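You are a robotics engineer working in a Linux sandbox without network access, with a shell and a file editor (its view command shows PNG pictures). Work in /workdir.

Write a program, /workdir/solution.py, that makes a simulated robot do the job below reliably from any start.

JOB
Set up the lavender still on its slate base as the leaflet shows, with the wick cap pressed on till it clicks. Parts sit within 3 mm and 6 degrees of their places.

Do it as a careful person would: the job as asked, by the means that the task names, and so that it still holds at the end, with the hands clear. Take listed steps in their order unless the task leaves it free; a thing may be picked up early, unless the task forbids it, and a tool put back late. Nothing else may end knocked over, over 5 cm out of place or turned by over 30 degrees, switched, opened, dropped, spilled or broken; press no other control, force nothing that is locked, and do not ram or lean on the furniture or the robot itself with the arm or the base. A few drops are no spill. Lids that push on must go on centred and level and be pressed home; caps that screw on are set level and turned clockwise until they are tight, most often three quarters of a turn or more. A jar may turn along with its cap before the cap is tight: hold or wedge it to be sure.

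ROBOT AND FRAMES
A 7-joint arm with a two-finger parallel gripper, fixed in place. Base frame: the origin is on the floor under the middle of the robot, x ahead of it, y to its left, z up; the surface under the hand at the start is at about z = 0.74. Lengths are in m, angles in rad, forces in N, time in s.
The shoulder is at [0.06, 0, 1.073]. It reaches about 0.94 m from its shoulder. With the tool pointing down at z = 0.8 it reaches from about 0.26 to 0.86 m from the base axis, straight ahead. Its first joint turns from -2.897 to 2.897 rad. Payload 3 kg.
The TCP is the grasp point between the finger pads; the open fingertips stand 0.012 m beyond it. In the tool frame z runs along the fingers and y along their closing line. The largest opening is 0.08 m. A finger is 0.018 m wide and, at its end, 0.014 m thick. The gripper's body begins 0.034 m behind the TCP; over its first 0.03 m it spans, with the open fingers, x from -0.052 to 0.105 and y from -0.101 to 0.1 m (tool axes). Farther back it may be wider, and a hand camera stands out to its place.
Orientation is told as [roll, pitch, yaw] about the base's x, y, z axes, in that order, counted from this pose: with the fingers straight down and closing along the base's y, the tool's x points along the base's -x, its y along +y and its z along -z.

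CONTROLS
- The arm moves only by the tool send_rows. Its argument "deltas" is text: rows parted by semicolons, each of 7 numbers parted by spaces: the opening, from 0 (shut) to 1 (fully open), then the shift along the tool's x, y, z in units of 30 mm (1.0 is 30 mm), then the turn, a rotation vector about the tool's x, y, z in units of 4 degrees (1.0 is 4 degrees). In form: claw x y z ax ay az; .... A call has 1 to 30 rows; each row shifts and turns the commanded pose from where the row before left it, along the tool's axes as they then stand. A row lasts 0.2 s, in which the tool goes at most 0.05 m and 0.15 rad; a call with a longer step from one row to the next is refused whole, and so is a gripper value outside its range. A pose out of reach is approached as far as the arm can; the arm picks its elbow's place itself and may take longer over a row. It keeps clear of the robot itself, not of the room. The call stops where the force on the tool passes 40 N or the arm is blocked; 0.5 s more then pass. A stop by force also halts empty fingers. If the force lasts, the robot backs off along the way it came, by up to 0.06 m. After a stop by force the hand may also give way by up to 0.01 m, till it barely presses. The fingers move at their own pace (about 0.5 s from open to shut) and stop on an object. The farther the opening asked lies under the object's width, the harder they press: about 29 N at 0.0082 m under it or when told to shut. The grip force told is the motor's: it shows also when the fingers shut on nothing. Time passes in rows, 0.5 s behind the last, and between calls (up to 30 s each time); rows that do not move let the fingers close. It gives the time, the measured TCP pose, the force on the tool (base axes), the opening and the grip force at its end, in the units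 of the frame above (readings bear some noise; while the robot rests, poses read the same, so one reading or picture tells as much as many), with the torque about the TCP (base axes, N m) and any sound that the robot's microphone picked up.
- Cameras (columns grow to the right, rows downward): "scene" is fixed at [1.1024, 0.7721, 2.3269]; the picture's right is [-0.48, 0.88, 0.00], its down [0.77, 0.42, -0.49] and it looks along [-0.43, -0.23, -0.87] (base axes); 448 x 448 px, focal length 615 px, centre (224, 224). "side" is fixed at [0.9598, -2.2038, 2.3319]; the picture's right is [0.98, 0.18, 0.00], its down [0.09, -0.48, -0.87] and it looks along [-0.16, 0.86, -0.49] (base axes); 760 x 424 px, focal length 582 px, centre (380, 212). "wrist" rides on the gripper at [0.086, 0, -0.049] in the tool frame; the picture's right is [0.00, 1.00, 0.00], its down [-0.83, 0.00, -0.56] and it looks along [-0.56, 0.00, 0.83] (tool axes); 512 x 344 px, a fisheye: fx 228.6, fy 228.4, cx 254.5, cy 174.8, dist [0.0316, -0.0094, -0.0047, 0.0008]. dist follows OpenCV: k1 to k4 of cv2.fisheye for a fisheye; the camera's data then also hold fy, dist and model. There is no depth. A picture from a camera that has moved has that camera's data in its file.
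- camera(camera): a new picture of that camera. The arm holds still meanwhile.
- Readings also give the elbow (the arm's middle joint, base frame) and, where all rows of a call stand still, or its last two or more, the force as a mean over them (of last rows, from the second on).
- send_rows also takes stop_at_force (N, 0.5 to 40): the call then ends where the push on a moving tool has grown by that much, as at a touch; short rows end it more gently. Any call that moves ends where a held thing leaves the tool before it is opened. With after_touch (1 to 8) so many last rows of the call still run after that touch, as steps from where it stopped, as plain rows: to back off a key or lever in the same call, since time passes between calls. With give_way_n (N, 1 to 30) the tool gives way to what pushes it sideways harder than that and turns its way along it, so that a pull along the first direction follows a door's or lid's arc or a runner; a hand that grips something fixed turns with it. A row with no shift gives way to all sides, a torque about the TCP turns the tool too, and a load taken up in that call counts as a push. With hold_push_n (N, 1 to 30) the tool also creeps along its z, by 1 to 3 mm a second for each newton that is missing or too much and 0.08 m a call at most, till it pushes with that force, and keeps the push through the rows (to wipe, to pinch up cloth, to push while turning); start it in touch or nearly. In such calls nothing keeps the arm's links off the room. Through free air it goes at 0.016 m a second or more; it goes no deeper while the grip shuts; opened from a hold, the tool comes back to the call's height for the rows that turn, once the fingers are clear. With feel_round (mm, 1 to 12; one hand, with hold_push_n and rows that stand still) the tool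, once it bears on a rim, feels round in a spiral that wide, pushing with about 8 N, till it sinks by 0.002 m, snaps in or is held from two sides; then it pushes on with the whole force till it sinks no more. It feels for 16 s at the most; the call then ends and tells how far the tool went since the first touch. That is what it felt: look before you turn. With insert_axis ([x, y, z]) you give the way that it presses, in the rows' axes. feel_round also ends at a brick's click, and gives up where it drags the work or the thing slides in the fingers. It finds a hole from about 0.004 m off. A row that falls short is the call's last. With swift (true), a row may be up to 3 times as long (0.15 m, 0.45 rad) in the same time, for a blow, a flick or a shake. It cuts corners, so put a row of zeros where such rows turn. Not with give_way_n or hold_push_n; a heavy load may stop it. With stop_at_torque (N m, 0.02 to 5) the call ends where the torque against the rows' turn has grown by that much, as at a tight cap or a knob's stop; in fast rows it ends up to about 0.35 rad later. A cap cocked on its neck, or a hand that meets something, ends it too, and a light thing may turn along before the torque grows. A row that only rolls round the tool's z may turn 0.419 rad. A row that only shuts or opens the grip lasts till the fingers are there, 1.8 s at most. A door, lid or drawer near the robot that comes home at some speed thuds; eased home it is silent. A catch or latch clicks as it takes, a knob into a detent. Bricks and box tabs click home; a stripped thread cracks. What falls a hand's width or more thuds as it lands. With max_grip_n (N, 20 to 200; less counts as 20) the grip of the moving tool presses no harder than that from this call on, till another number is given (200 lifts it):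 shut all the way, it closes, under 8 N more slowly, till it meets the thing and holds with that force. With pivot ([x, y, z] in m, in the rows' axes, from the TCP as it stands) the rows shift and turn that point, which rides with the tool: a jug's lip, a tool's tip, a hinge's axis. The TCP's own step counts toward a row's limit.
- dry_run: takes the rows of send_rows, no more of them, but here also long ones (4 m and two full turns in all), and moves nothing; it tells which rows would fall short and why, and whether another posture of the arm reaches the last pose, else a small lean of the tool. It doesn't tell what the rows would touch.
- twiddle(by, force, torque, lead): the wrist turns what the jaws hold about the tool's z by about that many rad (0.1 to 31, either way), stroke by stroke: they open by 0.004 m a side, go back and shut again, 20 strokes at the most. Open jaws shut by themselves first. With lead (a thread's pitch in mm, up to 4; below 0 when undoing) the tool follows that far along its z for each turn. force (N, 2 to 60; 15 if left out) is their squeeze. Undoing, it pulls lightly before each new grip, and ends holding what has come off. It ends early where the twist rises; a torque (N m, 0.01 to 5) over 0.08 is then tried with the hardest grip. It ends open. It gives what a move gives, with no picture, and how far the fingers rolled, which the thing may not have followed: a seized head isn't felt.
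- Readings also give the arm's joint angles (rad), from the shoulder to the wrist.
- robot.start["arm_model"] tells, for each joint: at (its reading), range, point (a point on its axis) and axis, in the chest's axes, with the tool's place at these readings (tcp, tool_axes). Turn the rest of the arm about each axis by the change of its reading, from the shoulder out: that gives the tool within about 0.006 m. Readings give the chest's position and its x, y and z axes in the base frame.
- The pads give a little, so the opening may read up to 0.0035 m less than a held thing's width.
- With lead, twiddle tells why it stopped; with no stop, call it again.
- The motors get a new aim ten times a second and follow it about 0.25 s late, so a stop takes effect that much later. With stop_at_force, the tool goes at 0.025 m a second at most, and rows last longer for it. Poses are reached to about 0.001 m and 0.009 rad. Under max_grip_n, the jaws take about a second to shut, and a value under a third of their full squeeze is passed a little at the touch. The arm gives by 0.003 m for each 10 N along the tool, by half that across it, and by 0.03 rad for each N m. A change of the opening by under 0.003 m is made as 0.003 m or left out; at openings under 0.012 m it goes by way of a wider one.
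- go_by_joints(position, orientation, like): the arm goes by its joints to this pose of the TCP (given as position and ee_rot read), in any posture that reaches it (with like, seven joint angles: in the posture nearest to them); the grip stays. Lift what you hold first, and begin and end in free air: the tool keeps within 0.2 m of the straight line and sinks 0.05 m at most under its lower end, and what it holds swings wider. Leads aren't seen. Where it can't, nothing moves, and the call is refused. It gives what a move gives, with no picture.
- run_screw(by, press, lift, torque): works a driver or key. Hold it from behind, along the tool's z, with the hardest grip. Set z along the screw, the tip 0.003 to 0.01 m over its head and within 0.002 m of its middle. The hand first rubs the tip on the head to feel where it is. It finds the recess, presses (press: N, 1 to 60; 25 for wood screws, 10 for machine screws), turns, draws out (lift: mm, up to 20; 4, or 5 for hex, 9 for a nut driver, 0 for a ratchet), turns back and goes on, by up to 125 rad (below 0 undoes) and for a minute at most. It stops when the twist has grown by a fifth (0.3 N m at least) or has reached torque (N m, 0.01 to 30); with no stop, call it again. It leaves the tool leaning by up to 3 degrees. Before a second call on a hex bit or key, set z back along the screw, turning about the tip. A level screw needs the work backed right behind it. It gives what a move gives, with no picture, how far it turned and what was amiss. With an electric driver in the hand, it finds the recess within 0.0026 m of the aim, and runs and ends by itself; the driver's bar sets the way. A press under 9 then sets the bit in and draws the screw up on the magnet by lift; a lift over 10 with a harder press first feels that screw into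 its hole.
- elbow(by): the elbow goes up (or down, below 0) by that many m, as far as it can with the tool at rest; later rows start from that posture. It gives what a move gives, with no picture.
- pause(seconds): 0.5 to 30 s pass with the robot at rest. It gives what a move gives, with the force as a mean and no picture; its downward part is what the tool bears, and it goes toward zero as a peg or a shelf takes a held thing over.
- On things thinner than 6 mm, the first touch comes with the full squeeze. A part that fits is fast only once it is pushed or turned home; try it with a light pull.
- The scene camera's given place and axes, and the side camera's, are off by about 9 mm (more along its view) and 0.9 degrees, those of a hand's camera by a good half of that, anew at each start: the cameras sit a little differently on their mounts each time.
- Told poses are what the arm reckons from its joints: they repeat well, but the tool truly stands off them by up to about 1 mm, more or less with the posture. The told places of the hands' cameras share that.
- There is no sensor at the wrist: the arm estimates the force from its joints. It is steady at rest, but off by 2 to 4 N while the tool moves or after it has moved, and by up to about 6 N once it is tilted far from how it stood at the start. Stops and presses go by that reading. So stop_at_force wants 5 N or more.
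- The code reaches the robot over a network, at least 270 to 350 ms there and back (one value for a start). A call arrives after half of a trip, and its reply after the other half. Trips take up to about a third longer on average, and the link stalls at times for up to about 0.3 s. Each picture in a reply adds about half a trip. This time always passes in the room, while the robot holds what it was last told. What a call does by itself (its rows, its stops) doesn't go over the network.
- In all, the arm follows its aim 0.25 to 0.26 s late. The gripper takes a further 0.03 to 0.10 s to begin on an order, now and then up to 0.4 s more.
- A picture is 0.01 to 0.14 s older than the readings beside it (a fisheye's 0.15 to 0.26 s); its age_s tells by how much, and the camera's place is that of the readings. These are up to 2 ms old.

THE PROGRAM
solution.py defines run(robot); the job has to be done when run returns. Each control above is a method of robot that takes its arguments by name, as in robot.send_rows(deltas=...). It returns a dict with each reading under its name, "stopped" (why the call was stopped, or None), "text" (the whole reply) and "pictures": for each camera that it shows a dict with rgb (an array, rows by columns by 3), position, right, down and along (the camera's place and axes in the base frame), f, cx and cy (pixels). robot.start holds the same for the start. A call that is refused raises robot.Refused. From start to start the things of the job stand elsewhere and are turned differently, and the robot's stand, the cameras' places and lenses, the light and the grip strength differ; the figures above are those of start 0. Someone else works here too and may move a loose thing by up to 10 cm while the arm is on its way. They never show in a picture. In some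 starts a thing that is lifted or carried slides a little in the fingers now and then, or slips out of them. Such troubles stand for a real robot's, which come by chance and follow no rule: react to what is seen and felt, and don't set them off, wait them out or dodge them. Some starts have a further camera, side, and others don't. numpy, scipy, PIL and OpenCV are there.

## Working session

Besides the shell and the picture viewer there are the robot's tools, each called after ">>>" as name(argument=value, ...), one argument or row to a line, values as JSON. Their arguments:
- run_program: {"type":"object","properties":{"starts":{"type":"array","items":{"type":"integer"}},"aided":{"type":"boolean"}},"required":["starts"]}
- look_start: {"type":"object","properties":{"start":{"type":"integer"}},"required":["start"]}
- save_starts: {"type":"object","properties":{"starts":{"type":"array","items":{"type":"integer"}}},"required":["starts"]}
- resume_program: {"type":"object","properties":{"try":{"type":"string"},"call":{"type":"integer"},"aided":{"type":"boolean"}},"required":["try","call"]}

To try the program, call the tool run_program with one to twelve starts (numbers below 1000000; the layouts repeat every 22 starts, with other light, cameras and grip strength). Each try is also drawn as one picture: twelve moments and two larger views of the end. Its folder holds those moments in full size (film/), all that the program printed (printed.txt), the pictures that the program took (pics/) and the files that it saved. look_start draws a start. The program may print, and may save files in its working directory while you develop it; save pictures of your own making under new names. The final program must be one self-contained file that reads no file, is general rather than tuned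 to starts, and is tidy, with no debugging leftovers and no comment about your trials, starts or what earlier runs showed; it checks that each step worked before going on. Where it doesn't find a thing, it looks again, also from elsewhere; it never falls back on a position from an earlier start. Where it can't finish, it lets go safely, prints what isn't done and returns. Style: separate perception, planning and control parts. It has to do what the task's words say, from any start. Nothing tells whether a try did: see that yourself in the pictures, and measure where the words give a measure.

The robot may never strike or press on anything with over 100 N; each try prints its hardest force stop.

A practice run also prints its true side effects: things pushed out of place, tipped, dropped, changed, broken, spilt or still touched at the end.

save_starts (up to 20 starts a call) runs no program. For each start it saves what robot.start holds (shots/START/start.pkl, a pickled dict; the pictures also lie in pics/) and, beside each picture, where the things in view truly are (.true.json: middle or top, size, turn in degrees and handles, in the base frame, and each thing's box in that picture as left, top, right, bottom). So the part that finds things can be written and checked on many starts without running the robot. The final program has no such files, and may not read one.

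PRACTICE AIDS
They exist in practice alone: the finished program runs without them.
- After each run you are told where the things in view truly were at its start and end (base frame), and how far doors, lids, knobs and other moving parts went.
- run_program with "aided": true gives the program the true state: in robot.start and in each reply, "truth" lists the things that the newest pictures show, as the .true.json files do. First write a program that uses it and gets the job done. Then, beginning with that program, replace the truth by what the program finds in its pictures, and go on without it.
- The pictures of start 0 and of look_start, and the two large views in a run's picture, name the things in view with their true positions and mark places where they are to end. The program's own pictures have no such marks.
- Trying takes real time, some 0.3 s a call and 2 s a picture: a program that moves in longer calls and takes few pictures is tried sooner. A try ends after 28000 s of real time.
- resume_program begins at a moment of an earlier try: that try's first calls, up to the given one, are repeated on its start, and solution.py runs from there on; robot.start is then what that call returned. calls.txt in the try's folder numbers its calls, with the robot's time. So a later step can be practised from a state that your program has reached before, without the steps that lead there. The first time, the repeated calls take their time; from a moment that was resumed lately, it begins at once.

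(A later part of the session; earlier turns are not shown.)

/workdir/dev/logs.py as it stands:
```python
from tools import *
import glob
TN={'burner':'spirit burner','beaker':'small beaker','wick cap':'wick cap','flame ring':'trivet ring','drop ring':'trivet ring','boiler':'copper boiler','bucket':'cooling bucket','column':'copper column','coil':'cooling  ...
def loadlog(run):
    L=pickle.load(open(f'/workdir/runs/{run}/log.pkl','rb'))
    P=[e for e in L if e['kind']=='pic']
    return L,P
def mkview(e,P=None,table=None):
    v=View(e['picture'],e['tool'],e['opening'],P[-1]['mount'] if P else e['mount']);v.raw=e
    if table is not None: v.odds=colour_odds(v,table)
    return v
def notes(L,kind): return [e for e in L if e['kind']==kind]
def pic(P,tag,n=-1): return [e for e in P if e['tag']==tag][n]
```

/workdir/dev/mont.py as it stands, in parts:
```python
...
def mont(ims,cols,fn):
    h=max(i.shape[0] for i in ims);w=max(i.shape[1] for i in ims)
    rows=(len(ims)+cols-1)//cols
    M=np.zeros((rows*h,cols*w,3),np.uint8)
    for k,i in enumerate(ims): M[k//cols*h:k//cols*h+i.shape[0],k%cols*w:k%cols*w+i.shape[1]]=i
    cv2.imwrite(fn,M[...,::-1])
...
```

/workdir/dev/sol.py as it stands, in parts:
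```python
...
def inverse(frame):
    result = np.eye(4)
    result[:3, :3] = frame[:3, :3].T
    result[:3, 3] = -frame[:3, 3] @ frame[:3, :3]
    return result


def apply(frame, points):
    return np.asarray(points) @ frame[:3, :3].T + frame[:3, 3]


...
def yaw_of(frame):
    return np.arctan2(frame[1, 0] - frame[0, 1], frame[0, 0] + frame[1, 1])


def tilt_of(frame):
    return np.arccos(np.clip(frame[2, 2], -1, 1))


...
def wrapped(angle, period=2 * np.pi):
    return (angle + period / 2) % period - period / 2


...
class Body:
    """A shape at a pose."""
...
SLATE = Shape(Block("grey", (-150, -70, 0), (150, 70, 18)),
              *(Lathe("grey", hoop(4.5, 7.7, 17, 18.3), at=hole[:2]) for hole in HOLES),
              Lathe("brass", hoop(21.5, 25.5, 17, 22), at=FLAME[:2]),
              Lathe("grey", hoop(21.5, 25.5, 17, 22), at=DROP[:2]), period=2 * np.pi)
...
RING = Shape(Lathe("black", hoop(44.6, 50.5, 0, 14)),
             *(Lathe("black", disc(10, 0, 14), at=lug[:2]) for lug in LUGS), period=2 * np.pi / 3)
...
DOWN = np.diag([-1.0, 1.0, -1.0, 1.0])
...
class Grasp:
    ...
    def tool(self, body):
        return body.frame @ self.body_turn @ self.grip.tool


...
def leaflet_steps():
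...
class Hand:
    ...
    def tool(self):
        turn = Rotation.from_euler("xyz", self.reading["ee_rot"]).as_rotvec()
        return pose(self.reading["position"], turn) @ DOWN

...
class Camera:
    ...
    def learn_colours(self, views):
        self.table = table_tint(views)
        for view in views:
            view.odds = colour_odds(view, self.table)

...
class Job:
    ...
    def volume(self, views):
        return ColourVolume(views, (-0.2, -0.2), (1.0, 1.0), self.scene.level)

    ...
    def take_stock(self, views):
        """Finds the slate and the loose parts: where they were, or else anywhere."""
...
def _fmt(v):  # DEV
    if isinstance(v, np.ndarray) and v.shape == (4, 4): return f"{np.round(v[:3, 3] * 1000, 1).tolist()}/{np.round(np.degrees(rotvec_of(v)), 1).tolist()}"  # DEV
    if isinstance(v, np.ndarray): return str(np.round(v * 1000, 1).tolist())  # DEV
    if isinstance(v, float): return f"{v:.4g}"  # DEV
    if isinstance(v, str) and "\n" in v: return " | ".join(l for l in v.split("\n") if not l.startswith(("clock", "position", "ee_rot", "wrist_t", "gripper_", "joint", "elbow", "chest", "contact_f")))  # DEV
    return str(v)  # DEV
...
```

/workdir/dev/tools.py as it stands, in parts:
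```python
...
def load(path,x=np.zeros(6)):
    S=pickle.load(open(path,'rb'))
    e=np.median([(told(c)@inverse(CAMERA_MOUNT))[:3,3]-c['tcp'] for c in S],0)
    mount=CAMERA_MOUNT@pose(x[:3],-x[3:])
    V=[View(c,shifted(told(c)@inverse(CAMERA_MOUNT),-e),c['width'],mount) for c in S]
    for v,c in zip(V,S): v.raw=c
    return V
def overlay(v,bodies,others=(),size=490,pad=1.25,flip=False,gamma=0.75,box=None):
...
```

>>> run_program(
  starts=[2,3,4,5,6,7,8,9,10,11,12,13],
  aided=true,
)

```text
start 2: the simulator could not run this start; take another

start 3: the program ran to its end; ended at 1006 s after 432 calls; force stops 0; side effects: still lavender on the floor; picture: runs/010_start3/film.png
truly, at the start (base frame, m): slate base middle [0.429, 0.462, 0.751], turned -48.0 degrees; iron leg middle [0.128, 0.525, 0.785], turned -46.0 degrees; iron leg middle [0.156, 0.496, 0.785], turned -46.0 degrees; iron leg middle [0.184, 0.467, 0.785], turned -46.0 degrees; iron leg middle [0.16, 0.556, 0.785], turned -46.0 degrees; iron leg middle [0.188, 0.527, 0.785], turned -46.0 degrees; iron leg middle [0.215, 0.498, 0.785], turned -46.0 degrees; trivet ring middle [0.229, 0.648, 0.747], turned -42.0 degrees; trivet ring middle [0.023, 0.658, 0.747], turned -162.0 degrees; spirit burner middle [0.536, 0.624, 0.755], turned -99.0 degrees; small beaker middle [0.482, 0.584, 0.761], turned 55.0 degrees; copper boiler middle [0.593, 0.291, 0.777], turned 151.0 degrees; copper column middle [0.373, 0.316, 0.766], turned -149.0 degrees; lavender cartridge middle [0.661, 0.411, 0.753], turned -177.0 degrees; onion head middle [0.492, 0.125, 0.77], turned -79.0 degrees; cooling bucket middle [0.682, 0.031, 0.775], turned -144.0 degrees
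truly, at the end (base frame, m): slate base middle [0.429, 0.462, 0.751], turned -48.0 degrees; iron leg middle [0.391, 0.468, 0.783], turned -84.0 degrees; iron leg middle [0.432, 0.423, 0.783], turned -67.0 degrees; iron leg middle [0.488, 0.354, 0.784], turned -81.0 degrees; iron leg middle [0.416, 0.548, 0.783], turned -59.0 degrees; iron leg middle [0.335, 0.531, 0.783], turned -57.0 degrees; iron leg middle [0.513, 0.441, 0.783], turned -66.0 degrees; trivet ring middle [0.462, 0.414, 0.767], turned -149.0 degrees; trivet ring middle [0.403, 0.522, 0.767], turned -169.0 degrees; spirit burner middle [0.381, 0.517, 0.773], turned -101.0 degrees; small beaker middle [0.478, 0.41, 0.779], turned 45.0 degrees; copper boiler middle [0.572, 0.547, 0.784], turned 41.0 degrees; copper column middle [0.645, 0.482, 0.768], turned 90.0 degrees; lavender cartridge middle [0.674, 0.821, 0.022], turned -78.0 degrees; onion head middle [0.217, 0.373, 0.77], turned -55.0 degrees; cooling bucket middle [0.369, 0.333, 0.775], turned -73.0 degrees
boiler: the fingers missed the boiler

start 4: the program ran to its end; ended at 429 s after 135 calls; force stops 0; side effects: none; picture: runs/010_start4/film.png
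truly, at the start (base frame, m): slate base middle [0.448, 0.445, 0.751], turned -37.0 degrees; iron leg middle [0.148, 0.549, 0.785], turned -51.0 degrees; iron leg middle [0.173, 0.518, 0.785], turned -51.0 degrees; iron leg middle [0.198, 0.486, 0.785], turned -51.0 degrees; iron leg middle [0.183, 0.576, 0.785], turned -51.0 degrees; iron leg middle [0.208, 0.545, 0.785], turned -51.0 degrees; iron leg middle [0.233, 0.514, 0.785], turned -51.0 degrees; trivet ring middle [0.283, 0.632, 0.747], turned -49.0 degrees; trivet ring middle [0.043, 0.708, 0.747], turned 42.0 degrees; spirit burner middle [0.136, 0.654, 0.755], turned 5.0 degrees; small beaker middle [0.554, 0.584, 0.761], turned -33.0 degrees; copper boiler middle [0.626, 0.286, 0.777], turned -45.0 degrees; copper column middle [0.499, 0.196, 0.766], turned 156.0 degrees; lavender cartridge middle [0.363, 0.336, 0.753], turned -71.0 degrees; onion head middle [0.688, 0.457, 0.77], turned 37.0 degrees; cooling bucket middle [0.685, 0.094, 0.775], turned 82.0 degrees
truly, at the end (base frame, m): slate base middle [0.448, 0.445, 0.751], turned -37.0 degrees; iron leg middle [0.148, 0.549, 0.785], turned -51.0 degrees; iron leg middle [0.173, 0.518, 0.785], turned -51.0 degrees; iron leg middle [0.198, 0.486, 0.785], turned -51.0 degrees; iron leg middle [0.183, 0.576, 0.785], turned -51.0 degrees; iron leg middle [0.208, 0.545, 0.785], turned -51.0 degrees; iron leg middle [0.233, 0.514, 0.785], turned -51.0 degrees; trivet ring middle [0.283, 0.632, 0.747], turned -49.0 degrees; trivet ring middle [0.043, 0.708, 0.747], turned 42.0 degrees; spirit burner middle [0.136, 0.654, 0.755], turned 5.0 degrees; small beaker middle [0.554, 0.584, 0.761], turned -33.0 degrees; copper boiler middle [0.626, 0.286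, 0.777], turned -45.0 degrees; copper column middle [0.499, 0.196, 0.766], turned 156.0 degrees; lavender cartridge middle [0.363, 0.336, 0.753], turned -71.0 degrees; onion head middle [0.688, 0.457, 0.77], turned 37.0 degrees; cooling bucket middle [0.685, 0.094, 0.775], turned 82.0 degrees
Not done: the slate wasn't found

start 5: the program ran to its end; ended at 893 s after 388 calls; force stops 0; side effects: none; picture: runs/010_start5/film.png
truly, at the start (base frame, m): slate base middle [0.527, 0.532, 0.751], turned -51.0 degrees; iron leg middle [0.168, 0.579, 0.785], turned -31.0 degrees; iron leg middle [0.203, 0.559, 0.785], turned -31.0 degrees; iron leg middle [0.237, 0.538, 0.785], turned -31.0 degrees; iron leg middle [0.191, 0.617, 0.785], turned -31.0 degrees; iron leg middle [0.225, 0.596, 0.785], turned -31.0 degrees; iron leg middle [0.26, 0.576, 0.785], turned -31.0 degrees; trivet ring middle [0.301, 0.706, 0.747], turned -53.0 degrees; trivet ring middle [0.164, 0.84, 0.747], turned 114.0 degrees; spirit burner middle [0.372, 0.5, 0.755], turned -166.0 degrees; small beaker middle [0.592, 0.673, 0.761], turned 62.0 degrees; copper boiler middle [0.768, 0.427, 0.777], turned -109.0 degrees; copper column middle [0.457, 0.404, 0.766], turned -124.0 degrees; lavender cartridge middle [0.497, 0.297, 0.753], turned 46.0 degrees; onion head middle [0.647, 0.326, 0.77], turned 37.0 degrees; cooling bucket middle [0.69, 0.111, 0.775], turned 145.0 degrees
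truly, at the end (base frame, m): slate base middle [0.527, 0.532, 0.751], turned -51.0 degrees; iron leg middle [0.519, 0.619, 0.783], turned -58.0 degrees; iron leg middle [0.489, 0.541, 0.783], turned -59.0 degrees; iron leg middle [0.609, 0.506, 0.783], turned -58.0 degrees; iron leg middle [0.437, 0.605, 0.783], turned -58.0 degrees; iron leg middle [0.527, 0.493, 0.783], turned -58.0 degrees; iron leg middle [0.58, 0.428, 0.783], turned -58.0 degrees; trivet ring middle [0.484, 0.591, 0.815], turned -51.0 degrees; trivet ring middle [0.57, 0.477, 0.815], turned 69.0 degrees; spirit burner middle [0.482, 0.589, 0.773], turned -170.0 degrees; small beaker middle [0.573, 0.476, 0.779], turned -1.0 degrees; copper boiler middle [0.482, 0.589, 0.851], turned -88.0 degrees; copper column middle [0.482, 0.588, 0.905], turned -115.0 degrees; lavender cartridge middle [0.482, 0.591, 0.906], turned 67.0 degrees; onion head middle [0.482, 0.588, 0.952], turned 59.0 degrees; cooling bucket middle [0.573, 0.475, 0.849], turned 178.0 degrees

start 6: the program ran to its end; ended at 318 s after 114 calls; force stops 0; side effects: none; picture: runs/010_start6/film.png
truly, at the start (base frame, m): slate base middle [0.469, 0.501, 0.751], turned -48.0 degrees; iron leg middle [0.22, 0.534, 0.785], turned -59.0 degrees; trivet ring middle [0.265, 0.671, 0.747], turned -47.0 degrees; trivet ring middle [0.039, 0.756, 0.747], turned 45.0 degrees; spirit burner middle [0.233, 0.45, 0.755], turned -125.0 degrees; small beaker middle [0.286, 0.489, 0.761], turned 162.0 degrees; copper boiler middle [0.642, 0.297, 0.777], turned 75.0 degrees; copper column middle [0.396, 0.378, 0.766], turned 114.0 degrees; lavender cartridge middle [0.412, 0.27, 0.753], turned -108.0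 degrees; onion head middle [0.54, 0.19, 0.77], turned 132.0 degrees; cooling bucket middle [0.609, 0.096, 0.775], turned -161.0 degrees; cooling coil middle [0.774, 0.213, 0.783], turned -114.0 degrees; swan neck pipe middle [0.442, 0.827, 0.807], turned -71.0 degrees; wick cap middle [0.32, 0.34, 0.752], turned 84.0 degrees
truly, at the end (base frame, m): slate base middle [0.469, 0.501, 0.751], turned -48.0 degrees; iron leg middle [0.22, 0.534, 0.785], turned -59.0 degrees; trivet ring middle [0.265, 0.671, 0.747], turned -47.0 degrees; trivet ring middle [0.039, 0.756, 0.747], turned 45.0 degrees; spirit burner middle [0.224, 0.452, 0.76], turned -101.0 degrees; small beaker middle [0.286, 0.489, 0.761], turned 162.0 degrees; copper boiler middle [0.642, 0.297, 0.777], turned 75.0 degrees; copper column middle [0.396, 0.378, 0.766], turned 114.0 degrees; lavender cartridge middle [0.412, 0.27, 0.753], turned -108.0 degrees; onion head middle [0.54, 0.19, 0.77], turned 132.0 degrees; cooling bucket middle [0.609, 0.096, 0.775], turned -161.0 degrees; cooling coil middle [0.774, 0.213, 0.783], turned -114.0 degrees; swan neck pipe middle [0.442, 0.827, 0.807], turned -71.0 degrees; wick cap middle [0.32, 0.34, 0.752], turned 84.0 degrees
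burner: the arm didn't get to where it was sent
burner: no way to take the burner
burner: no way to take the burner
Not done: the burner isn't in its place

start 7: the program did not end by itself; ended at 81 s after 31 calls; force stops 0; side effects: none; picture: runs/010_start7/film.png
truly, at the start (base frame, m): slate base middle [0.432, 0.409, 0.751], turned -48.0 degrees; iron leg middle [0.105, 0.544, 0.785], turned -57.0 degrees; iron leg middle [0.127, 0.51, 0.785], turned -57.0 degrees; iron leg middle [0.148, 0.477, 0.785], turned -57.0 degrees; iron leg middle [0.142, 0.568, 0.785], turned -57.0 degrees; iron leg middle [0.164, 0.534, 0.785], turned -57.0 degrees; iron leg middle [0.185, 0.5, 0.785], turned -57.0 degrees; trivet ring middle [0.236, 0.631, 0.747], turned -52.0 degrees; trivet ring middle [0.106, 0.744, 0.747], turned -155.0 degrees; spirit burner middle [0.346, 0.334, 0.755], turned -51.0 degrees; small beaker middle [0.281, 0.313, 0.761], turned -147.0 degrees; copper boiler middle [0.632, 0.24, 0.777], turned -42.0 degrees; copper column middle [0.489, 0.172, 0.766], turned 72.0 degrees; lavender cartridge middle [0.417, 0.248, 0.753], turned -109.0 degrees; onion head middle [0.615, 0.45, 0.77], turned -54.0 degrees; cooling bucket middle [0.576, 0.103, 0.775], turned 38.0 degrees
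truly, at the end (base frame, m): slate base middle [0.432, 0.409, 0.751], turned -48.0 degrees; iron leg middle [0.105, 0.544, 0.785], turned -57.0 degrees; iron leg middle [0.127, 0.51, 0.785], turned -57.0 degrees; iron leg middle [0.148, 0.477, 0.785], turned -57.0 degrees; iron leg middle [0.142, 0.568, 0.785], turned -57.0 degrees; iron leg middle [0.164, 0.534, 0.785], turned -57.0 degrees; iron leg middle [0.185, 0.5, 0.785], turned -57.0 degrees; trivet ring middle [0.236, 0.631, 0.747], turned -52.0 degrees; trivet ring middle [0.106, 0.744, 0.747], turned -155.0 degrees; spirit burner middle [0.346, 0.334, 0.755], turned -51.0 degrees; small beaker middle [0.281, 0.313, 0.761], turned -147.0 degrees; copper boiler middle [0.632, 0.24, 0.777], turned -42.0 degrees; copper column middle [0.489, 0.172, 0.766], turned 72.0 degrees; lavender cartridge middle [0.417, 0.248, 0.753], turned -109.0 degrees; onion head middle [0.615, 0.45, 0.77], turned -54.0 degrees; cooling bucket middle [0.576, 0.103, 0.775], turned 38.0 degrees

start 8: the program ran to its end; ended at 1 s after 1 calls; force stops 0; side effects: none; picture: runs/010_start8/film.png
truly, at the start (base frame, m): slate base middle [0.444, 0.536, 0.751], turned 68.0 degrees; iron leg middle [0.002, 0.543, 0.785], turned -42.0 degrees; iron leg middle [0.032, 0.516, 0.785], turned -42.0 degrees; iron leg middle [0.061, 0.489, 0.785], turned -42.0 degrees; iron leg middle [0.031, 0.575, 0.785], turned -42.0 degrees; iron leg middle [0.061, 0.549, 0.785], turned -42.0 degrees; iron leg middle [0.091, 0.522, 0.785], turned -42.0 degrees; trivet ring middle [0.164, 0.608, 0.747], turned -147.0 degrees; trivet ring middle [-0.017, 0.776, 0.747], turned 5.0 degrees; spirit burner middle [0.164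, 0.423, 0.755], turned -115.0 degrees; small beaker middle [0.256, 0.346, 0.761], turned 138.0 degrees; copper boiler middle [0.564, 0.269, 0.777], turned 91.0 degrees; copper column middle [0.321, 0.22, 0.766], turned -55.0 degrees; lavender cartridge middle [0.333, 0.313, 0.753], turned -125.0 degrees; onion head middle [0.428, 0.181, 0.77], turned 130.0 degrees; cooling bucket middle [0.621, 0.009, 0.775], turned 106.0 degrees
truly, at the end (base frame, m): slate base middle [0.444, 0.536, 0.751], turned 68.0 degrees; iron leg middle [0.002, 0.543, 0.785], turned -42.0 degrees; iron leg middle [0.032, 0.516, 0.785], turned -42.0 degrees; iron leg middle [0.061, 0.489, 0.785], turned -42.0 degrees; iron leg middle [0.031, 0.575, 0.785], turned -42.0 degrees; iron leg middle [0.061, 0.549, 0.785], turned -42.0 degrees; iron leg middle [0.091, 0.522, 0.785], turned -42.0 degrees; trivet ring middle [0.164, 0.608, 0.747], turned -147.0 degrees; trivet ring middle [-0.017, 0.776, 0.747], turned 5.0 degrees; spirit burner middle [0.164, 0.423, 0.755], turned -115.0 degrees; small beaker middle [0.256, 0.346, 0.761], turned 138.0 degrees; copper boiler middle [0.564, 0.269, 0.777], turned 91.0 degrees; copper column middle [0.321, 0.22, 0.766], turned -55.0 degrees; lavender cartridge middle [0.333, 0.313, 0.753], turned -125.0 degrees; onion head middle [0.428, 0.181, 0.77], turned 130.0 degrees; cooling bucket middle [0.621, 0.009, 0.775], turned 106.0 degrees
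Not done: no clear route

start 9: the simulator could not run this start; take another

start 10: the program ran to its end; ended at 671 s after 292 calls; force stops 1, the hardest at 40 N; side effects: none; picture: runs/010_start10/film.png
truly, at the start (base frame, m): slate base middle [0.595, 0.53, 0.751], turned -122.0 degrees; iron leg middle [0.189, 0.542, 0.785], turned -47.0 degrees; iron leg middle [0.216, 0.513, 0.785], turned -47.0 degrees; iron leg middle [0.244, 0.484, 0.785], turned -47.0 degrees; iron leg middle [0.221, 0.572, 0.785], turned -47.0 degrees; iron leg middle [0.248, 0.543, 0.785], turned -47.0 degrees; iron leg middle [0.276, 0.514, 0.785], turned -47.0 degrees; trivet ring middle [0.316, 0.627, 0.747], turned -49.0 degrees; trivet ring middle [0.08, 0.657, 0.747], turned -159.0 degrees; spirit burner middle [0.367, 0.425, 0.755], turned -124.0 degrees; small beaker middle [0.459, 0.329, 0.761], turned -153.0 degrees; copper boiler middle [0.708, 0.308, 0.777], turned -30.0 degrees; copper column middle [0.535, 0.238, 0.766], turned -106.0 degrees; lavender cartridge middle [0.416, 0.256, 0.753], turned 131.0 degrees; onion head middle [0.6, 0.165, 0.77], turned -145.0 degrees; cooling bucket middle [0.7, 0.069, 0.775], turned 45.0 degrees
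truly, at the end (base frame, m): slate base middle [0.595, 0.53, 0.751], turned -122.0 degrees; iron leg middle [0.447, 0.544, 0.747], turned -107.0 degrees; iron leg middle [0.557, 0.517, 0.783], turned -69.0 degrees; iron leg middle [0.636, 0.639, 0.783], turned 179.0 degrees; iron leg middle [0.59, 0.569, 0.783], turned -73.0 degrees; iron leg middle [0.596, 0.444, 0.783], turned -74.0 degrees; iron leg middle [0.674, 0.566, 0.783], turned -169.0 degrees; trivet ring middle [0.316, 0.627, 0.747], turned -49.0 degrees; trivet ring middle [0.08, 0.657, 0.747], turned -159.0 degrees; spirit burner middle [0.634, 0.593, 0.773], turned -54.0 degrees; small beaker middle [0.556, 0.47, 0.779], turned -144.0 degrees; copper boiler middle [0.708, 0.308, 0.777], turned -30.0 degrees; copper column middle [0.535, 0.238, 0.766], turned -106.0 degrees; lavender cartridge middle [0.416, 0.256, 0.753], turned 131.0 degrees; onion head middle [0.6, 0.165, 0.77], turned -145.0 degrees; cooling bucket middle [0.7, 0.069, 0.775], turned 45.0 degrees
leg 5: the arm didn't get to where it was sent
leg 6: no way to take the leg 6
leg 6: no way to take the leg 6
leg 6: no way to take the leg 6
Not done: the leg 6 isn't in its place

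start 11: the program ran to its end; ended at 1091 s after 460 calls; force stops 0; side effects: none; picture: runs/010_start11/film.png
truly, at the start (base frame, m): slate base middle [0.498, 0.599, 0.751], turned 29.0 degrees; trivet ring middle [0.248, 0.687, 0.747], turned -40.0 degrees; trivet ring middle [0.089, 0.766, 0.747], turned 153.0 degrees; spirit burner middle [0.248, 0.438, 0.755], turned -120.0 degrees; small beaker middle [0.623, 0.474, 0.761], turned -2.0 degrees; copper boiler middle [0.553, 0.293, 0.777], turned -58.0 degrees; copper column middle [0.342, 0.416, 0.766], turned -70.0 degrees; lavender cartridge middle [0.428, 0.327, 0.753], turned 8.0 degrees; onion head middle [0.498, 0.185, 0.77], turned 55.0 degrees; cooling bucket middle [0.622, 0.085, 0.775], turned -170.0 degrees; cooling coil middle [0.766, 0.183, 0.783], turned 14.0 degrees; swan neck pipe middle [0.387, 0.842, 0.807], turned -32.0 degrees; wick cap middle [0.366, 0.297, 0.752], turned -30.0 degrees
truly, at the end (base frame, m): slate base middle [0.498, 0.599, 0.751], turned 29.0 degrees; iron leg middle [0.483, 0.563, 0.783], turned -80.0 degrees; trivet ring middle [0.564, 0.635, 0.815], turned -90.0 degrees; trivet ring middle [0.432, 0.561, 0.815], turned 149.0 degrees; spirit burner middle [0.435, 0.565, 0.773], turned -127.0 degrees; small beaker middle [0.562, 0.635, 0.779], turned 15.0 degrees; copper boiler middle [0.435, 0.564, 0.851], turned -26.0 degrees; copper column middle [0.434, 0.564, 0.905], turned -65.0 degrees; lavender cartridge middle [0.433, 0.564, 0.906], turned 25.0 degrees; onion head middle [0.434, 0.565, 0.952], turned 77.0 degrees; cooling bucket middle [0.56, 0.634, 0.849], turned -93.0 degrees; cooling coil middle [0.561, 0.635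, 0.869], turned 28.0 degrees; swan neck pipe middle [0.496, 0.601, 0.953], turned 32.0 degrees; pipe holder middle [0.386, 0.842, 0.788], turned -32.0 degrees; leg holder middle [0.157, 0.601, 0.75], turned -49.0 degrees
flame ring: the flame ring slipped out
boiler: the boiler slipped out

start 12: the program ran to its end; ended at 1087 s after 435 calls; force stops 0; side effects: still column on the floor; still lavender on the floor; picture: runs/010_start12/film.png
truly, at the start (base frame, m): slate base middle [0.41, 0.577, 0.751], turned 69.0 degrees; iron leg middle [0.013, 0.601, 0.785], turned -31.0 degrees; iron leg middle [0.047, 0.581, 0.785], turned -31.0 degrees; iron leg middle [0.082, 0.56, 0.785], turned -31.0 degrees; iron leg middle [0.035, 0.639, 0.785], turned -31.0 degrees; iron leg middle [0.069, 0.619, 0.785], turned -31.0 degrees; iron leg middle [0.104, 0.598, 0.785], turned -31.0 degrees; trivet ring middle [0.178, 0.67, 0.747], turned -41.0 degrees; trivet ring middle [0.01, 0.821, 0.747], turned 91.0 degrees; spirit burner middle [0.224, 0.474, 0.755], turned -40.0 degrees; small beaker middle [0.14, 0.449, 0.761], turned -138.0 degrees; copper boiler middle [0.566, 0.333, 0.777], turned -131.0 degrees; copper column middle [0.329, 0.307, 0.766], turned -29.0 degrees; lavender cartridge middle [0.266, 0.39, 0.753], turned -166.0 degrees; onion head middle [0.408, 0.255, 0.77], turned -156.0 degrees; cooling bucket middle [0.568, 0.139, 0.775], turned -152.0 degrees
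truly, at the end (base frame, m): slate base middle [0.41, 0.577, 0.751], turned 69.0 degrees; iron leg middle [0.391, 0.461, 0.783], turned -77.0 degrees; iron leg middle [0.421, 0.538, 0.783], turned -55.0 degrees; iron leg middle [0.339, 0.527, 0.783], turned -48.0 degrees; iron leg middle [0.471, 0.682, 0.784], turned -74.0 degrees; iron leg middle [0.387, 0.669, 0.784], turned -57.0 degrees; iron leg middle [0.447, 0.589, 0.784], turned -56.0 degrees; trivet ring middle [0.404, 0.522, 0.767], turned -21.0 degrees; trivet ring middle [0.429, 0.646, 0.793], turned 37.0 degrees; spirit burner middle [0.385, 0.509, 0.773], turned -54.0 degrees; small beaker middle [0.436, 0.638, 0.783], turned -153.0 degrees; copper boiler middle [0.162, 0.625, 0.777], turned 99.0 degrees; copper column middle [0.358, 1.792, 0.027], turned 143.0 degrees; lavender cartridge middle [-2.094, -0.228, 0.022], turned 168.0 degrees; onion head middle [0.284, 0.321, 0.77], turned -114.0 degrees; cooling bucket middle [0.436, 0.631, 0.839], turned -110.0 degrees

start 13: the program did not end by itself; ended at 40 s after 21 calls; force stops 0; side effects: none; picture: runs/010_start13/film.png
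truly, at the start (base frame, m): slate base middle [0.516, 0.375, 0.751], turned -45.0 degrees; iron leg middle [0.16, 0.461, 0.785], turned -46.0 degrees; iron leg middle [0.188, 0.432, 0.785], turned -46.0 degrees; iron leg middle [0.215, 0.403, 0.785], turned -46.0 degrees; iron leg middle [0.192, 0.492, 0.785], turned -46.0 degrees; iron leg middle [0.219, 0.463, 0.785], turned -46.0 degrees; iron leg middle [0.247, 0.434, 0.785], turned -46.0 degrees; trivet ring middle [0.331, 0.535, 0.747], turned -56.0 degrees; trivet ring middle [0.161, 0.679, 0.747], turned 153.0 degrees; spirit burner middle [0.385, 0.315, 0.755], turned -19.0 degrees; small beaker middle [0.685, 0.445, 0.761], turned -35.0 degrees; copper boiler middle [0.641, 0.185, 0.777], turned -49.0 degrees; copper column middle [0.54, 0.138, 0.766], turned -41.0 degrees; lavender cartridge middle [0.758, 0.239, 0.753], turned 131.0 degrees; onion head middle [0.616, 0.051, 0.77], turned -35.0 degrees; cooling bucket middle [0.801, -0.086, 0.775], turned -43.0 degrees
truly, at the end (base frame, m): slate base middle [0.516, 0.375, 0.751], turned -45.0 degrees; iron leg middle [0.16, 0.461, 0.785], turned -46.0 degrees; iron leg middle [0.188, 0.432, 0.785], turned -46.0 degrees; iron leg middle [0.215, 0.403, 0.785], turned -46.0 degrees; iron leg middle [0.192, 0.492, 0.785], turned -46.0 degrees; iron leg middle [0.219, 0.463, 0.785], turned -46.0 degrees; iron leg middle [0.247, 0.434, 0.785], turned -46.0 degrees; trivet ring middle [0.331, 0.535, 0.747], turned -56.0 degrees; trivet ring middle [0.161, 0.679, 0.747], turned 153.0 degrees; spirit burner middle [0.385, 0.315, 0.755], turned -19.0 degrees; small beaker middle [0.685, 0.445, 0.761], turned -35.0 degrees; copper boiler middle [0.641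, 0.185, 0.777], turned -49.0 degrees; copper column middle [0.54, 0.138, 0.766], turned -41.0 degrees; lavender cartridge middle [0.758, 0.239, 0.753], turned 131.0 degrees; onion head middle [0.616, 0.051, 0.77], turned -35.0 degrees; cooling bucket middle [0.801, -0.086, 0.775], turned -43.0 degrees
```

```bash
cd /workdir; free -m; cat /sys/fs/cgroup/memory.max /sys/fs/cgroup/memory.events 2>/dev/null; for k in 2 3 4 5 6 7 8 9 10 11 12 13; do echo "$k $(stat -c %y runs/010_start$k/printed.txt runs/010_start$k/log.txt 2>/dev/null | cut -c12-19 | tr '\n' ' ') $(tail -n 2 runs/010_start$k/printed.txt 2>/dev/null | tr '\n' ' ' | cut -c1-150)"; done; df -h /workdir | tail -1
python - <<'EOF'
import sys;sys.path.insert(0,'dev')
import resource
m=lambda t:print(t,resource.getrusage(0).ru_maxrss//1024,'MB')
from logs import *
m('import')
L,P=loadlog('008_start0');m('log')
class R: start=pickle.load(open('shots/0/start.pkl','rb'))
job=Job(R());V=[mkview(e,P) for e in P[:10]];job.camera.learn_colours(V);m('views')
job.scene.slate=Body(SLATE,notes(L,'cal')[-1]['slate'])
v=job.volume(V);m('vol')
job.take_stock(V);m('stock')
EOF
```

```text
               total        used        free      shared  buff/cache   available
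Mem:            3984         228        3852          13          55        3756
Swap:              0           0           0
2 18:02:34  
3 18:28:39 18:47:04  boiler: the fingers missed the boiler 
4 18:21:13 18:21:13  Not done: the slate wasn't found 
5 18:02:58 18:36:23  
6 18:20:51 18:20:51  burner: no way to take the burner Not done: the burner isn't in its place 
7 18:02:10  
8 18:02:32 18:02:32  Not done: no clear route 
9 18:02:35  
10 18:28:40 18:28:40  leg 6: no way to take the leg 6 Not done: the leg 6 isn't in its place 
11 18:30:43 18:43:04  flame ring: the flame ring slipped out boiler: the boiler slipped out 
12 18:02:12 18:48:48  
13 18:02:58  
/dev/vda        252G  2.5G   79G   4% /
import 111 MB
log 164 MB
views 266 MB
vol 527 MB
stock 701 MB
```

```bash
cd /workdir; for k in 3 4 5 6 10 11 12; do echo "== $k"; grep -E '^(cal|trouble|felt|pushed|pressed)|left the|heard' runs/010_start$k/log.txt | grep -v hold_push | sed 's/step=//; s/mean force: //; s/the commanded pose.*//' | cut -c1-210; done
```

```text
== 3
cal spread=0.1315 mount=[85.5, -1.4, -49.0]/[-26.6, -27.0, 87.1] slate=[429.5, 461.9, 739.9]/[0.0, 0.0, -47.8]
pressed wick cap proud=0.0008268 text=[-4.94, -4.01, 10.52]
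pressed wick cap proud=0.0006268 text=[-5.52, -5.0, 16.31]
pressed wick cap proud=-0.0003732 text=[-7.46, -8.32, 23.2] | heard: snap
pushed flame ring proud=0.01092 text=[0.14, -0.85, 7.83]
felt flame ring proud=0.01102 text=[-2.23, -1.63, 6.25] | the tool went since the first touch: [0.0017, 0.0011, 0.0002]
pushed drop ring proud=0.01067 text=[-2.52, -2.64, 5.83]
felt drop ring proud=0.01047 text=[-2.24, -1.69, 6.48] | the tool went since the first touch: [0.0015, 0.0023, -0.0001]
trouble boiler what=the fingers missed the boiler
pushed boiler proud=0.0112 text=[-3.39, -1.95, 6.55]
felt boiler proud=0.0114 text=[-2.35, -1.06, 5.46] | the tool went since the first touch: [-0.0002, 0.0031, 0.0002]
pushed bucket proud=0.01057 text=[-3.91, -0.56, 6.21]
felt bucket proud=0.01067 text=[-1.94, -1.32, 5.82] | the tool went since the first touch: [0.0016, 0.002, 0.0001]
pushed column proud=0.02013 text=[-2.97, -3.38, 7.1]
felt column proud=0.02003 text=[-1.46, -1.92, 6.77] | the tool went since the first touch: [-0.002, 0.0021, 0.0001]
pushed coil proud=0.01109 text=[-4.89, -2.47, 8.37]
felt coil proud=0.01119 text=[-2.18, -1.79, 6.8] | the tool went since the first touch: [-0.0024, -0.0002, -0.0001]
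   c392 t922.1 n9  p[0.3805, 0.5165, 1.0057] F[-2.6, -2.5, -1.5] w0.0535 g0.0 [-2.63, -2.52, -1.47] | heard: thud
   c411 t961.4 n1  p[0.3801, 0.5151, 0.9768] F[-1.2, -2.6, 0.0] w0.0291 g0.1 [-1.29, -2.58, -0.37] | heard: thud
   c430 t1002.5 n1  p[0.4255, 0.4663, 0.9767] F[-3.3, 0.3, -1.3] w0.0281 g0.1 [-3.35, 0.26, -1.55] | heard: thud
== 4
cal spread=1.584 mount=[76.0, -0.2, -44.1]/[-26.4, -26.9, 88.4] slate=[448.4, 444.7, 740.6]/[0.0, 0.0, -37.8]
cal spread=1.672 mount=[77.0, 0.6, -44.6]/[-26.5, -27.4, 88.4] slate=[448.9, 444.5, 742.3]/[0.0, 0.0, -37.9]
cal spread=1.573 mount=[75.7, -0.6, -45.6]/[-26.4, -26.7, 88.3] slate=[448.4, 444.9, 741.6]/[0.0, 0.0, -37.7]
cal spread=1.355 mount=[75.2, -0.8, -45.4]/[-26.2, -26.5, 88.5] slate=[448.6, 444.6, 740.4]/[0.0, 0.0, -37.9]
== 5
cal spread=0.1151 mount=[85.6, -0.9, -54.6]/[-27.2, -26.7, 87.1] slate=[526.9, 532.4, 740.0]/[0.0, 0.0, -51.1]
pressed wick cap proud=0.0008294 text=[-1.18, -0.75, 9.94]
pressed wick cap proud=0.0006294 text=[-2.57, -2.03, 16.35]
pressed wick cap proud=-0.0004706 text=[-4.3, -5.54, 22.27] | heard: snap
== 6
cal spread=0.1216 mount=[84.2, -2.1, -43.6]/[-27.5, -27.4, 86.7] slate=[469.2, 501.2, 741.7]/[0.0, 0.0, -47.8]
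   c45 t154.9 n14  p[0.2651, 0.4753, 0.8512] F[0.2, 2.2, 1.6] w0.0 g32.1 stopped in row 4: the held thing left the tool; 
trouble burner what=the arm didn't get to where it was sent
trouble burner what=no way to take the burner
trouble burner what=no way to take the burner
== 10
cal spread=0.1044 mount=[85.0, -4.7, -49.4]/[-27.0, -26.9, 87.1] slate=[595.1, 530.1, 740.7]/[-0.0, -0.0, -122.5]
pressed wick cap proud=0.0009476 text=[-3.19, -1.49, 8.19]
pressed wick cap proud=-0.0004524 text=[-5.79, -3.5, 14.9]
pressed wick cap proud=-0.004152 text=[-7.43, -6.87, 19.86] | heard: snap | stops so far: 1, the hardest at 40 N | stopped in row 4: the force on the tool passed its limit at 40 N (the readings are from after t
   c181 t424.1 n17  p[0.4728, 0.5428, 0.8488] F[-1.0, 0.7, 0.3] w0.0 g20.6 stops so far: 1, the hardest at 40 N | stopped in row 11: the held thing left the tool; 
trouble leg 5 what=the arm didn't get to where it was sent
trouble leg 6 what=no way to take the leg 6
trouble leg 6 what=no way to take the leg 6
trouble leg 6 what=no way to take the leg 6
== 11
cal spread=0.1867 mount=[87.6, -1.5, -45.4]/[-26.9, -26.8, 87.4] slate=[497.3, 599.6, 740.3]/[0.0, 0.0, 29.3]
pressed wick cap proud=0.001038 text=[-3.38, -1.83, 9.86]
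pressed wick cap proud=0.0008385 text=[-5.09, -4.14, 16.74]
pressed wick cap proud=-0.0001615 text=[-7.11, -7.05, 22.28] | heard: snap
   c219 t511.3 n9  p[0.1156, 0.7297, 0.8155] F[-0.7, 1.3, 0.6] w0.0 g27.4 [-0.89, 1.27, -0.53] | stopped in row 9: the held thing left the tool; 
trouble flame ring what=the flame ring slipped out
pushed flame ring proud=0.01443 text=[-2.13, -0.1, 6.35]
felt flame ring proud=0.01453 text=[-1.41, -0.11, 6.2] | the tool went since the first touch: [-0.0016, 0.0018, 0.0002]
   c296 t696.1 n9  p[0.5533, 0.2928, 0.844] F[-1.2, -0.7, -0.3] w0.0 g28.8 stopped in row 5: the held thing left the tool; 
trouble boiler what=the boiler slipped out
pushed boiler proud=0.008413 text=[-2.11, -1.71, 6.35]
felt boiler proud=1.34e-05 text=[-2.25, -0.55, 5.53] | the tool went since the first touch: [0.0, -0.0013, -0.0083] | stopped in row 5: it sank and bears again, or is held from two sides; 
== 12
cal spread=2.321 mount=[76.7, 6.8, -42.1]/[-25.8, -27.6, 89.1] slate=[410.6, 574.5, 740.4]/[0.0, 0.0, 66.9]
cal spread=0.1811 mount=[78.2, 1.6, -38.3]/[-27.4, -27.4, 87.3] slate=[410.6, 576.0, 740.0]/[0.0, 0.0, 68.5]
pressed wick cap proud=0.001457 text=[-1.43, -2.18, 6.92]
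pressed wick cap proud=0.0009569 text=[-2.01, -2.34, 15.64]
pressed wick cap proud=-4.307e-05 text=[-3.6, -4.54, 22.22] | heard: snap
pushed flame ring proud=0.01045 text=[0.82, -2.05, 6.46]
felt flame ring proud=0.01085 text=[0.49, -0.57, 5.46] | the tool went since the first touch: [0.0012, 0.0018, 0.0002]
pushed drop ring proud=0.01054 text=[0.39, -1.66, 7.13]
felt drop ring proud=0.01034 text=[-0.1, -0.94, 5.72] | the tool went since the first touch: [-0.0021, -0.0001, 0.0]
pushed boiler proud=0.01102 text=[-0.3, 0.19, 6.5]
felt boiler proud=0.01112 text=[0.31, -0.11, 5.55] | the tool went since the first touch: [-0.0015, 0.0007, 0.0003]
pushed bucket proud=0.01093 text=[1.11, -0.54, 6.09]
felt bucket proud=0.01093 text=[0.44, -0.27, 5.6] | the tool went since the first touch: [-0.0013, 0.0017, 0.0001]
pushed column proud=0.01106 text=[0.29, 0.46, 7.6]
felt column proud=0.01096 text=[-0.2, 0.27, 7.57] | the tool went since the first touch: [0.0021, 0.0017, -0.0001]
   c352 t886.0 n1  p[0.3865, 0.5107, 0.9897] F[1.0, -1.0, -1.3] w0.0329 g0.1 [1.0, -0.98, -1.23] | heard: thud
pushed coil proud=0.01085 text=[0.8, -0.63, 6.41]
felt coil proud=0.01055 text=[0.84, -0.4, 6.8] | the tool went since the first touch: [0.0009, 0.0015, -0.0002]
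   c394 t995.8 n1  p[0.3853, 0.5096, 0.9489] F[1.1, 0.9, 0.9] w0.0536 g0.0 [1.07, 0.89, 0.87] | heard: thud
   c395 t998.6 n9  p[0.3856, 0.5101, 1.0087] F[0.3, 1.1, -0.2] w0.0536 g0.0 [0.25, 0.96, -0.39] | heard: thud, thud
   c413 t1034.9 n1  p[0.3847, 0.5087, 0.9764] F[-0.6, -1.2, 2.1] w0.0291 g0.1 [-0.47, -1.4, 1.7] | heard: thud
   c433 t1083.4 n1  p[0.4115, 0.5803, 0.9726] F[1.2, -0.8, 0.7] w0.028 g0.1 [1.25, -0.8, 0.55] | heard: thud
```

```bash
cd /workdir; python - <<'EOF'
import sys;sys.path.insert(0,'dev')
from logs import *
ims=[]
for run in ['010_start3','010_start12','010_start11']:
    L,P=loadlog(run);sl=notes(L,'cal')[-1]['slate']
    N=[e for e in notes(L,'look') if e['step']=='flame ring'][-1];b=Body(RING,N['frame'])
    H=[e for e in notes(L,'hover') if e['step']=='flame ring'][-1]
    ims.append(overlay(mkview(pic(P,'look flame ring')),[b],size=400,pad=1.1))
    for tag in('shut flame ring','stuck flame ring'):
        v=mkview(pic(P,tag));ims.append(overlay(v,[Body(RING,v.tool@H['held'])],size=400,pad=1.1))
    print(run,N['frame'][:3,3]*1000,np.degrees(yaw_of(N['frame'])))
    for tag in('look flame ring','shut flame ring','hover flame ring','stuck flame ring'):
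        e=pic(P,tag);f=N['frame'] if tag[0]=='l' else e['tool']@H['held']
        t=min([t for t in e['truth'] if t['name']=='trivet ring'],key=lambda t:np.linalg.norm(t['centre']-f[:3,3]))
        print('  ',tag,(apply(f,RING.middle)*1000).round(1),round(np.degrees(yaw_of(f)),1),t['centre'],t['yaw'],t['tilt'])
    print('  legs',[((apply(inverse(sl),t['centre'])*1000).round(0)[:2].tolist(),t['tilt']) for t in pic(P,'look flame ring')['truth'] if t['name']=='iron leg'])
mont(ims,3,'view/m.png')
EOF
```

```text
010_start3 [ 22.16 661.25 739.95] 65.62287960042305
   look flame ring [ 18.8 662.8 746.9] 65.6 [0.023, 0.658, 0.747] -162.0 0
   shut flame ring [ 25.2 663.4 746.9] -54.4 [0.023, 0.658, 0.747] -162.0 0
   hover flame ring [383.5 518.8 854.6] -48.1 [0.382, 0.513, 0.854] -156.0 0
   stuck flame ring [384.3 519.6 826. ] -48.0 [0.383, 0.514, 0.827] -156.0 1
  legs [([30.0, -25.0], 0), ([114.0, -24.0], 0), ([-73.0, 47.0], 0), ([-115.0, -25.0], 0), ([72.0, 48.0], 0)]
010_start12 [176.49 668.08 740.02] 40.89155924566609
   look flame ring [174.1 670.9 747. ] 40.9 [0.178, 0.67, 0.747] -41.0 0
   shut flame ring [180.3 668.6 747. ] -79.1 [0.178, 0.671, 0.747] -43.0 0
   hover flame ring [387.4 511.7 855.4] -51.2 [0.385, 0.514, 0.855] -15.0 0
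   stuck flame ring [387.6 511.7 825.7] -51.4 [0.385, 0.514, 0.826] -15.0 1
  legs [([-114.0, -22.0], 0), ([-31.0, -23.0], 0), ([-73.0, 48.0], 0), ([114.0, -22.0], 0), ([72.0, 48.0], 0), ([30.0, -23.0], 0)]
010_start11 [ 89.5  768.73 740.3 ] 33.49623910138976
   look flame ring [ 87.5 771.9 747.3] 33.5 [0.088, 0.766, 0.747] 153.0 0
   shut flame ring [ 93.3 768.9 747.3] -86.5 [0.088, 0.766, 0.747] 154.0 0
   hover flame ring [438.3 564.7 855.8] -90.5 [0.433, 0.562, 0.851] 152.0 1
   stuck flame ring [438.4 564.1 830.1] -90.5 [0.433, 0.561, 0.826] 152.0 1
  legs [([-114.0, -25.0], 0), ([30.0, -25.0], 0), ([-72.0, 46.0], 0), ([-31.0, -24.0], 0), ([73.0, 48.0], 0)]
```

View /workdir/view/m.png

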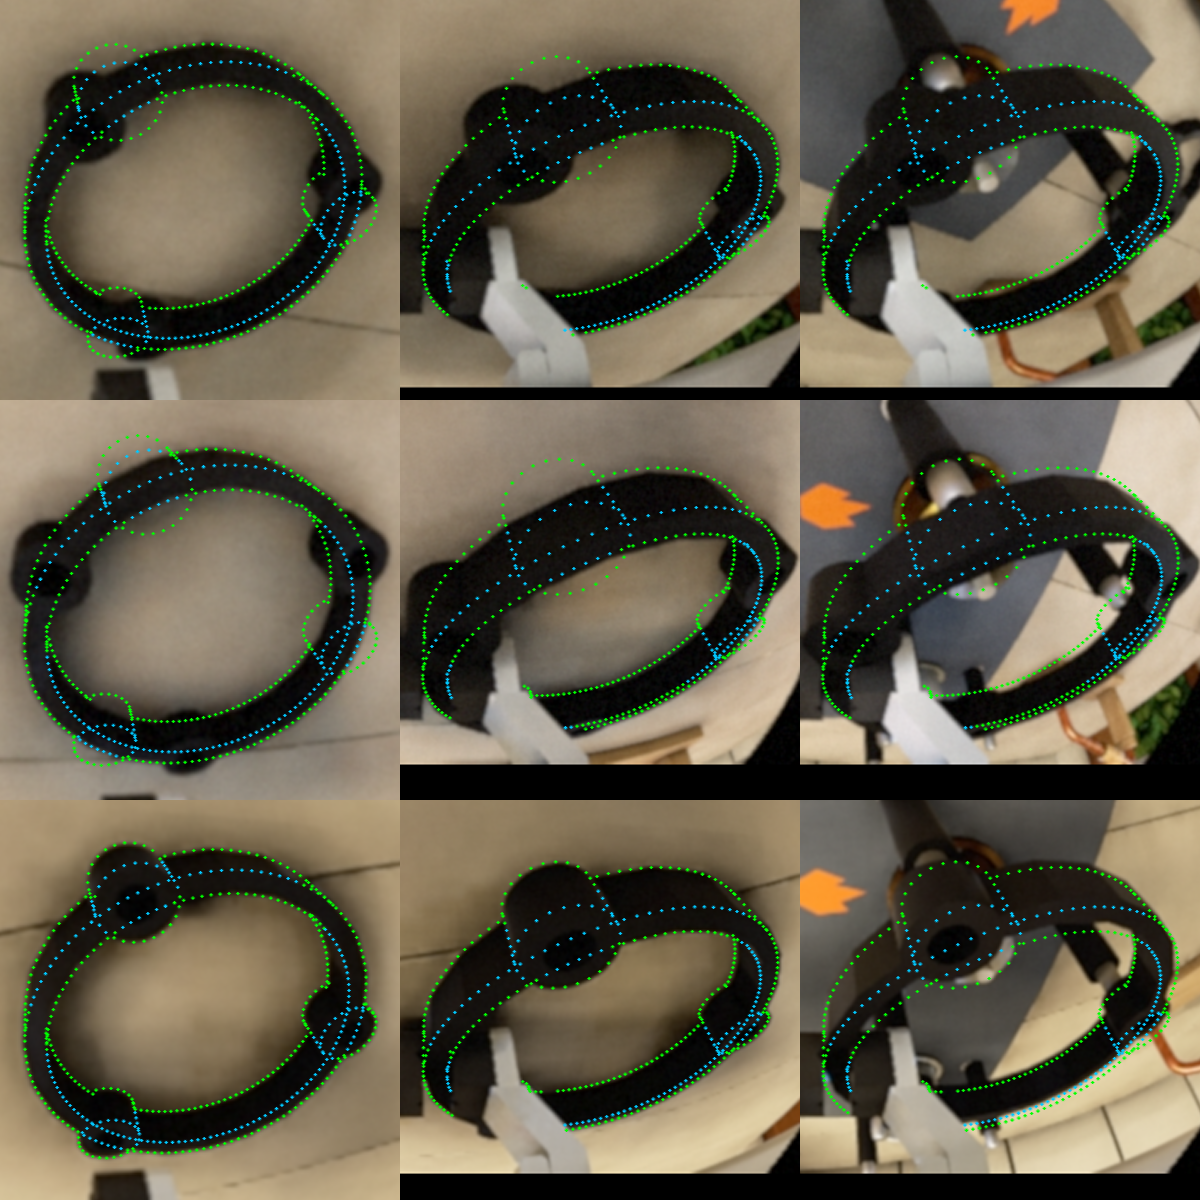

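```bash
cd /workdir; cat > dev/slides.py <<'EOF'
from logs import *
S={s.name:s for s in leaflet_steps()}
for run in sys.argv[1:]:
    try: L,P=loadlog(run)
    except Exception: continue
    shut=None
    for i,e in enumerate(L):
        if e['kind']=='pic' and e['tag'].startswith('shut'): shut=e
        if e['kind']=='pic' and e['tag'].startswith('hover'):
            n=e['tag'][6:]
            def rel(p):
                c=[t for t in p['truth'] or [] if t['name']==TN[n]]
                if not c: return None
                t=min(c,key=lambda t:np.linalg.norm(t['centre']-p['tool'][:3,3]))
                if np.linalg.norm(t['centre']-p['tool'][:3,3])>0.08: return None
                return apply(inverse(p['tool']),t['centre'])*1000,t['tilt'],t['yaw']-np.degrees(yaw_of(p['tool']@DOWN))
            a,b=rel(shut),rel(e)
            ld=[q for q in L[i:i+2] if q['kind']=='load']
            s=''
            if ld: q=ld[0];s=f"kept {q['kept_shown']:.2f} moved {q['moved_shown']:.2f} {sol._fmt(q['moved'])}"
            if a and b:
                d=b[0]-a[0]
                if np.linalg.norm(d)>2.3 or b[1]>1: print(run,n,d.round(1),'tilt',a[1],b[1],'yaw',round(wrapped(b[2]-a[2],360)),'gp',round(np.degrees(tilt_of(e['tool']@DOWN))),'w',round(shut['opening']*1e3,1),round(e['opening']*1e3,1),s)
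            elif ld and q['moved_shown']>q['kept_shown']+0.1: print(run,n,'no truth',s)
        if e['kind']=='call' and 'left the tool' in e['reading']['text']:
            prev=[q for q in L[:i] if q['kind']=='call'][-1];print(run,'SLIP',shut['tag'],'from',prev['reading']['position'],'to',e['reading']['position'],'dt',round(e['reading']['clock']-prev['reading']['clock'],1),e['reading']['stopped'][:20],e['reading'].get('heard'))
            nx=[q for q in L[i:] if q['kind']=='pic'][0];n=shut['tag'][5:]
            print('     ',[(t['centre'],t['tilt']) for t in nx['truth'] if t['name']==TN[n] and np.linalg.norm(t['centre'][:2]-nx['tool'][:2,3])<0.15])
EOF
cd dev; python slides.py $(cd ../runs; ls -d 008* 010*)
```

```text
010_start10 SLIP shut leg 5 from [0.1892, 0.5424, 0.867] to [0.4728, 0.5428, 0.8488] dt 3.5 stopped in row 11: t None
      [([0.447, 0.544, 0.747], 90), ([0.59, 0.569, 0.783], 0)]
010_start11 SLIP shut flame ring from [0.1154, 0.7296, 0.7558] to [0.1156, 0.7297, 0.8155] dt 3.6 stopped in row 9: th None
      []
010_start11 flame ring [-0.1 -0.2  4.6] tilt 0 1 yaw 2 gp 1 w 7.0 6.7 kept 0.33 moved 0.66 [0.2, 0.1, 3.8]/[0.3, 0.1, 0.0]
010_start11 SLIP shut boiler from [0.553, 0.2934, 0.8132] to [0.5533, 0.2928, 0.844] dt 2.7 stopped in row 5: th None
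      []
010_start6 SLIP shut burner from [0.2342, 0.4518, 0.8219] to [0.2651, 0.4753, 0.8512] dt 1.8 stopped in row 4: th None
      [([0.224, 0.452, 0.76], 90)]
```

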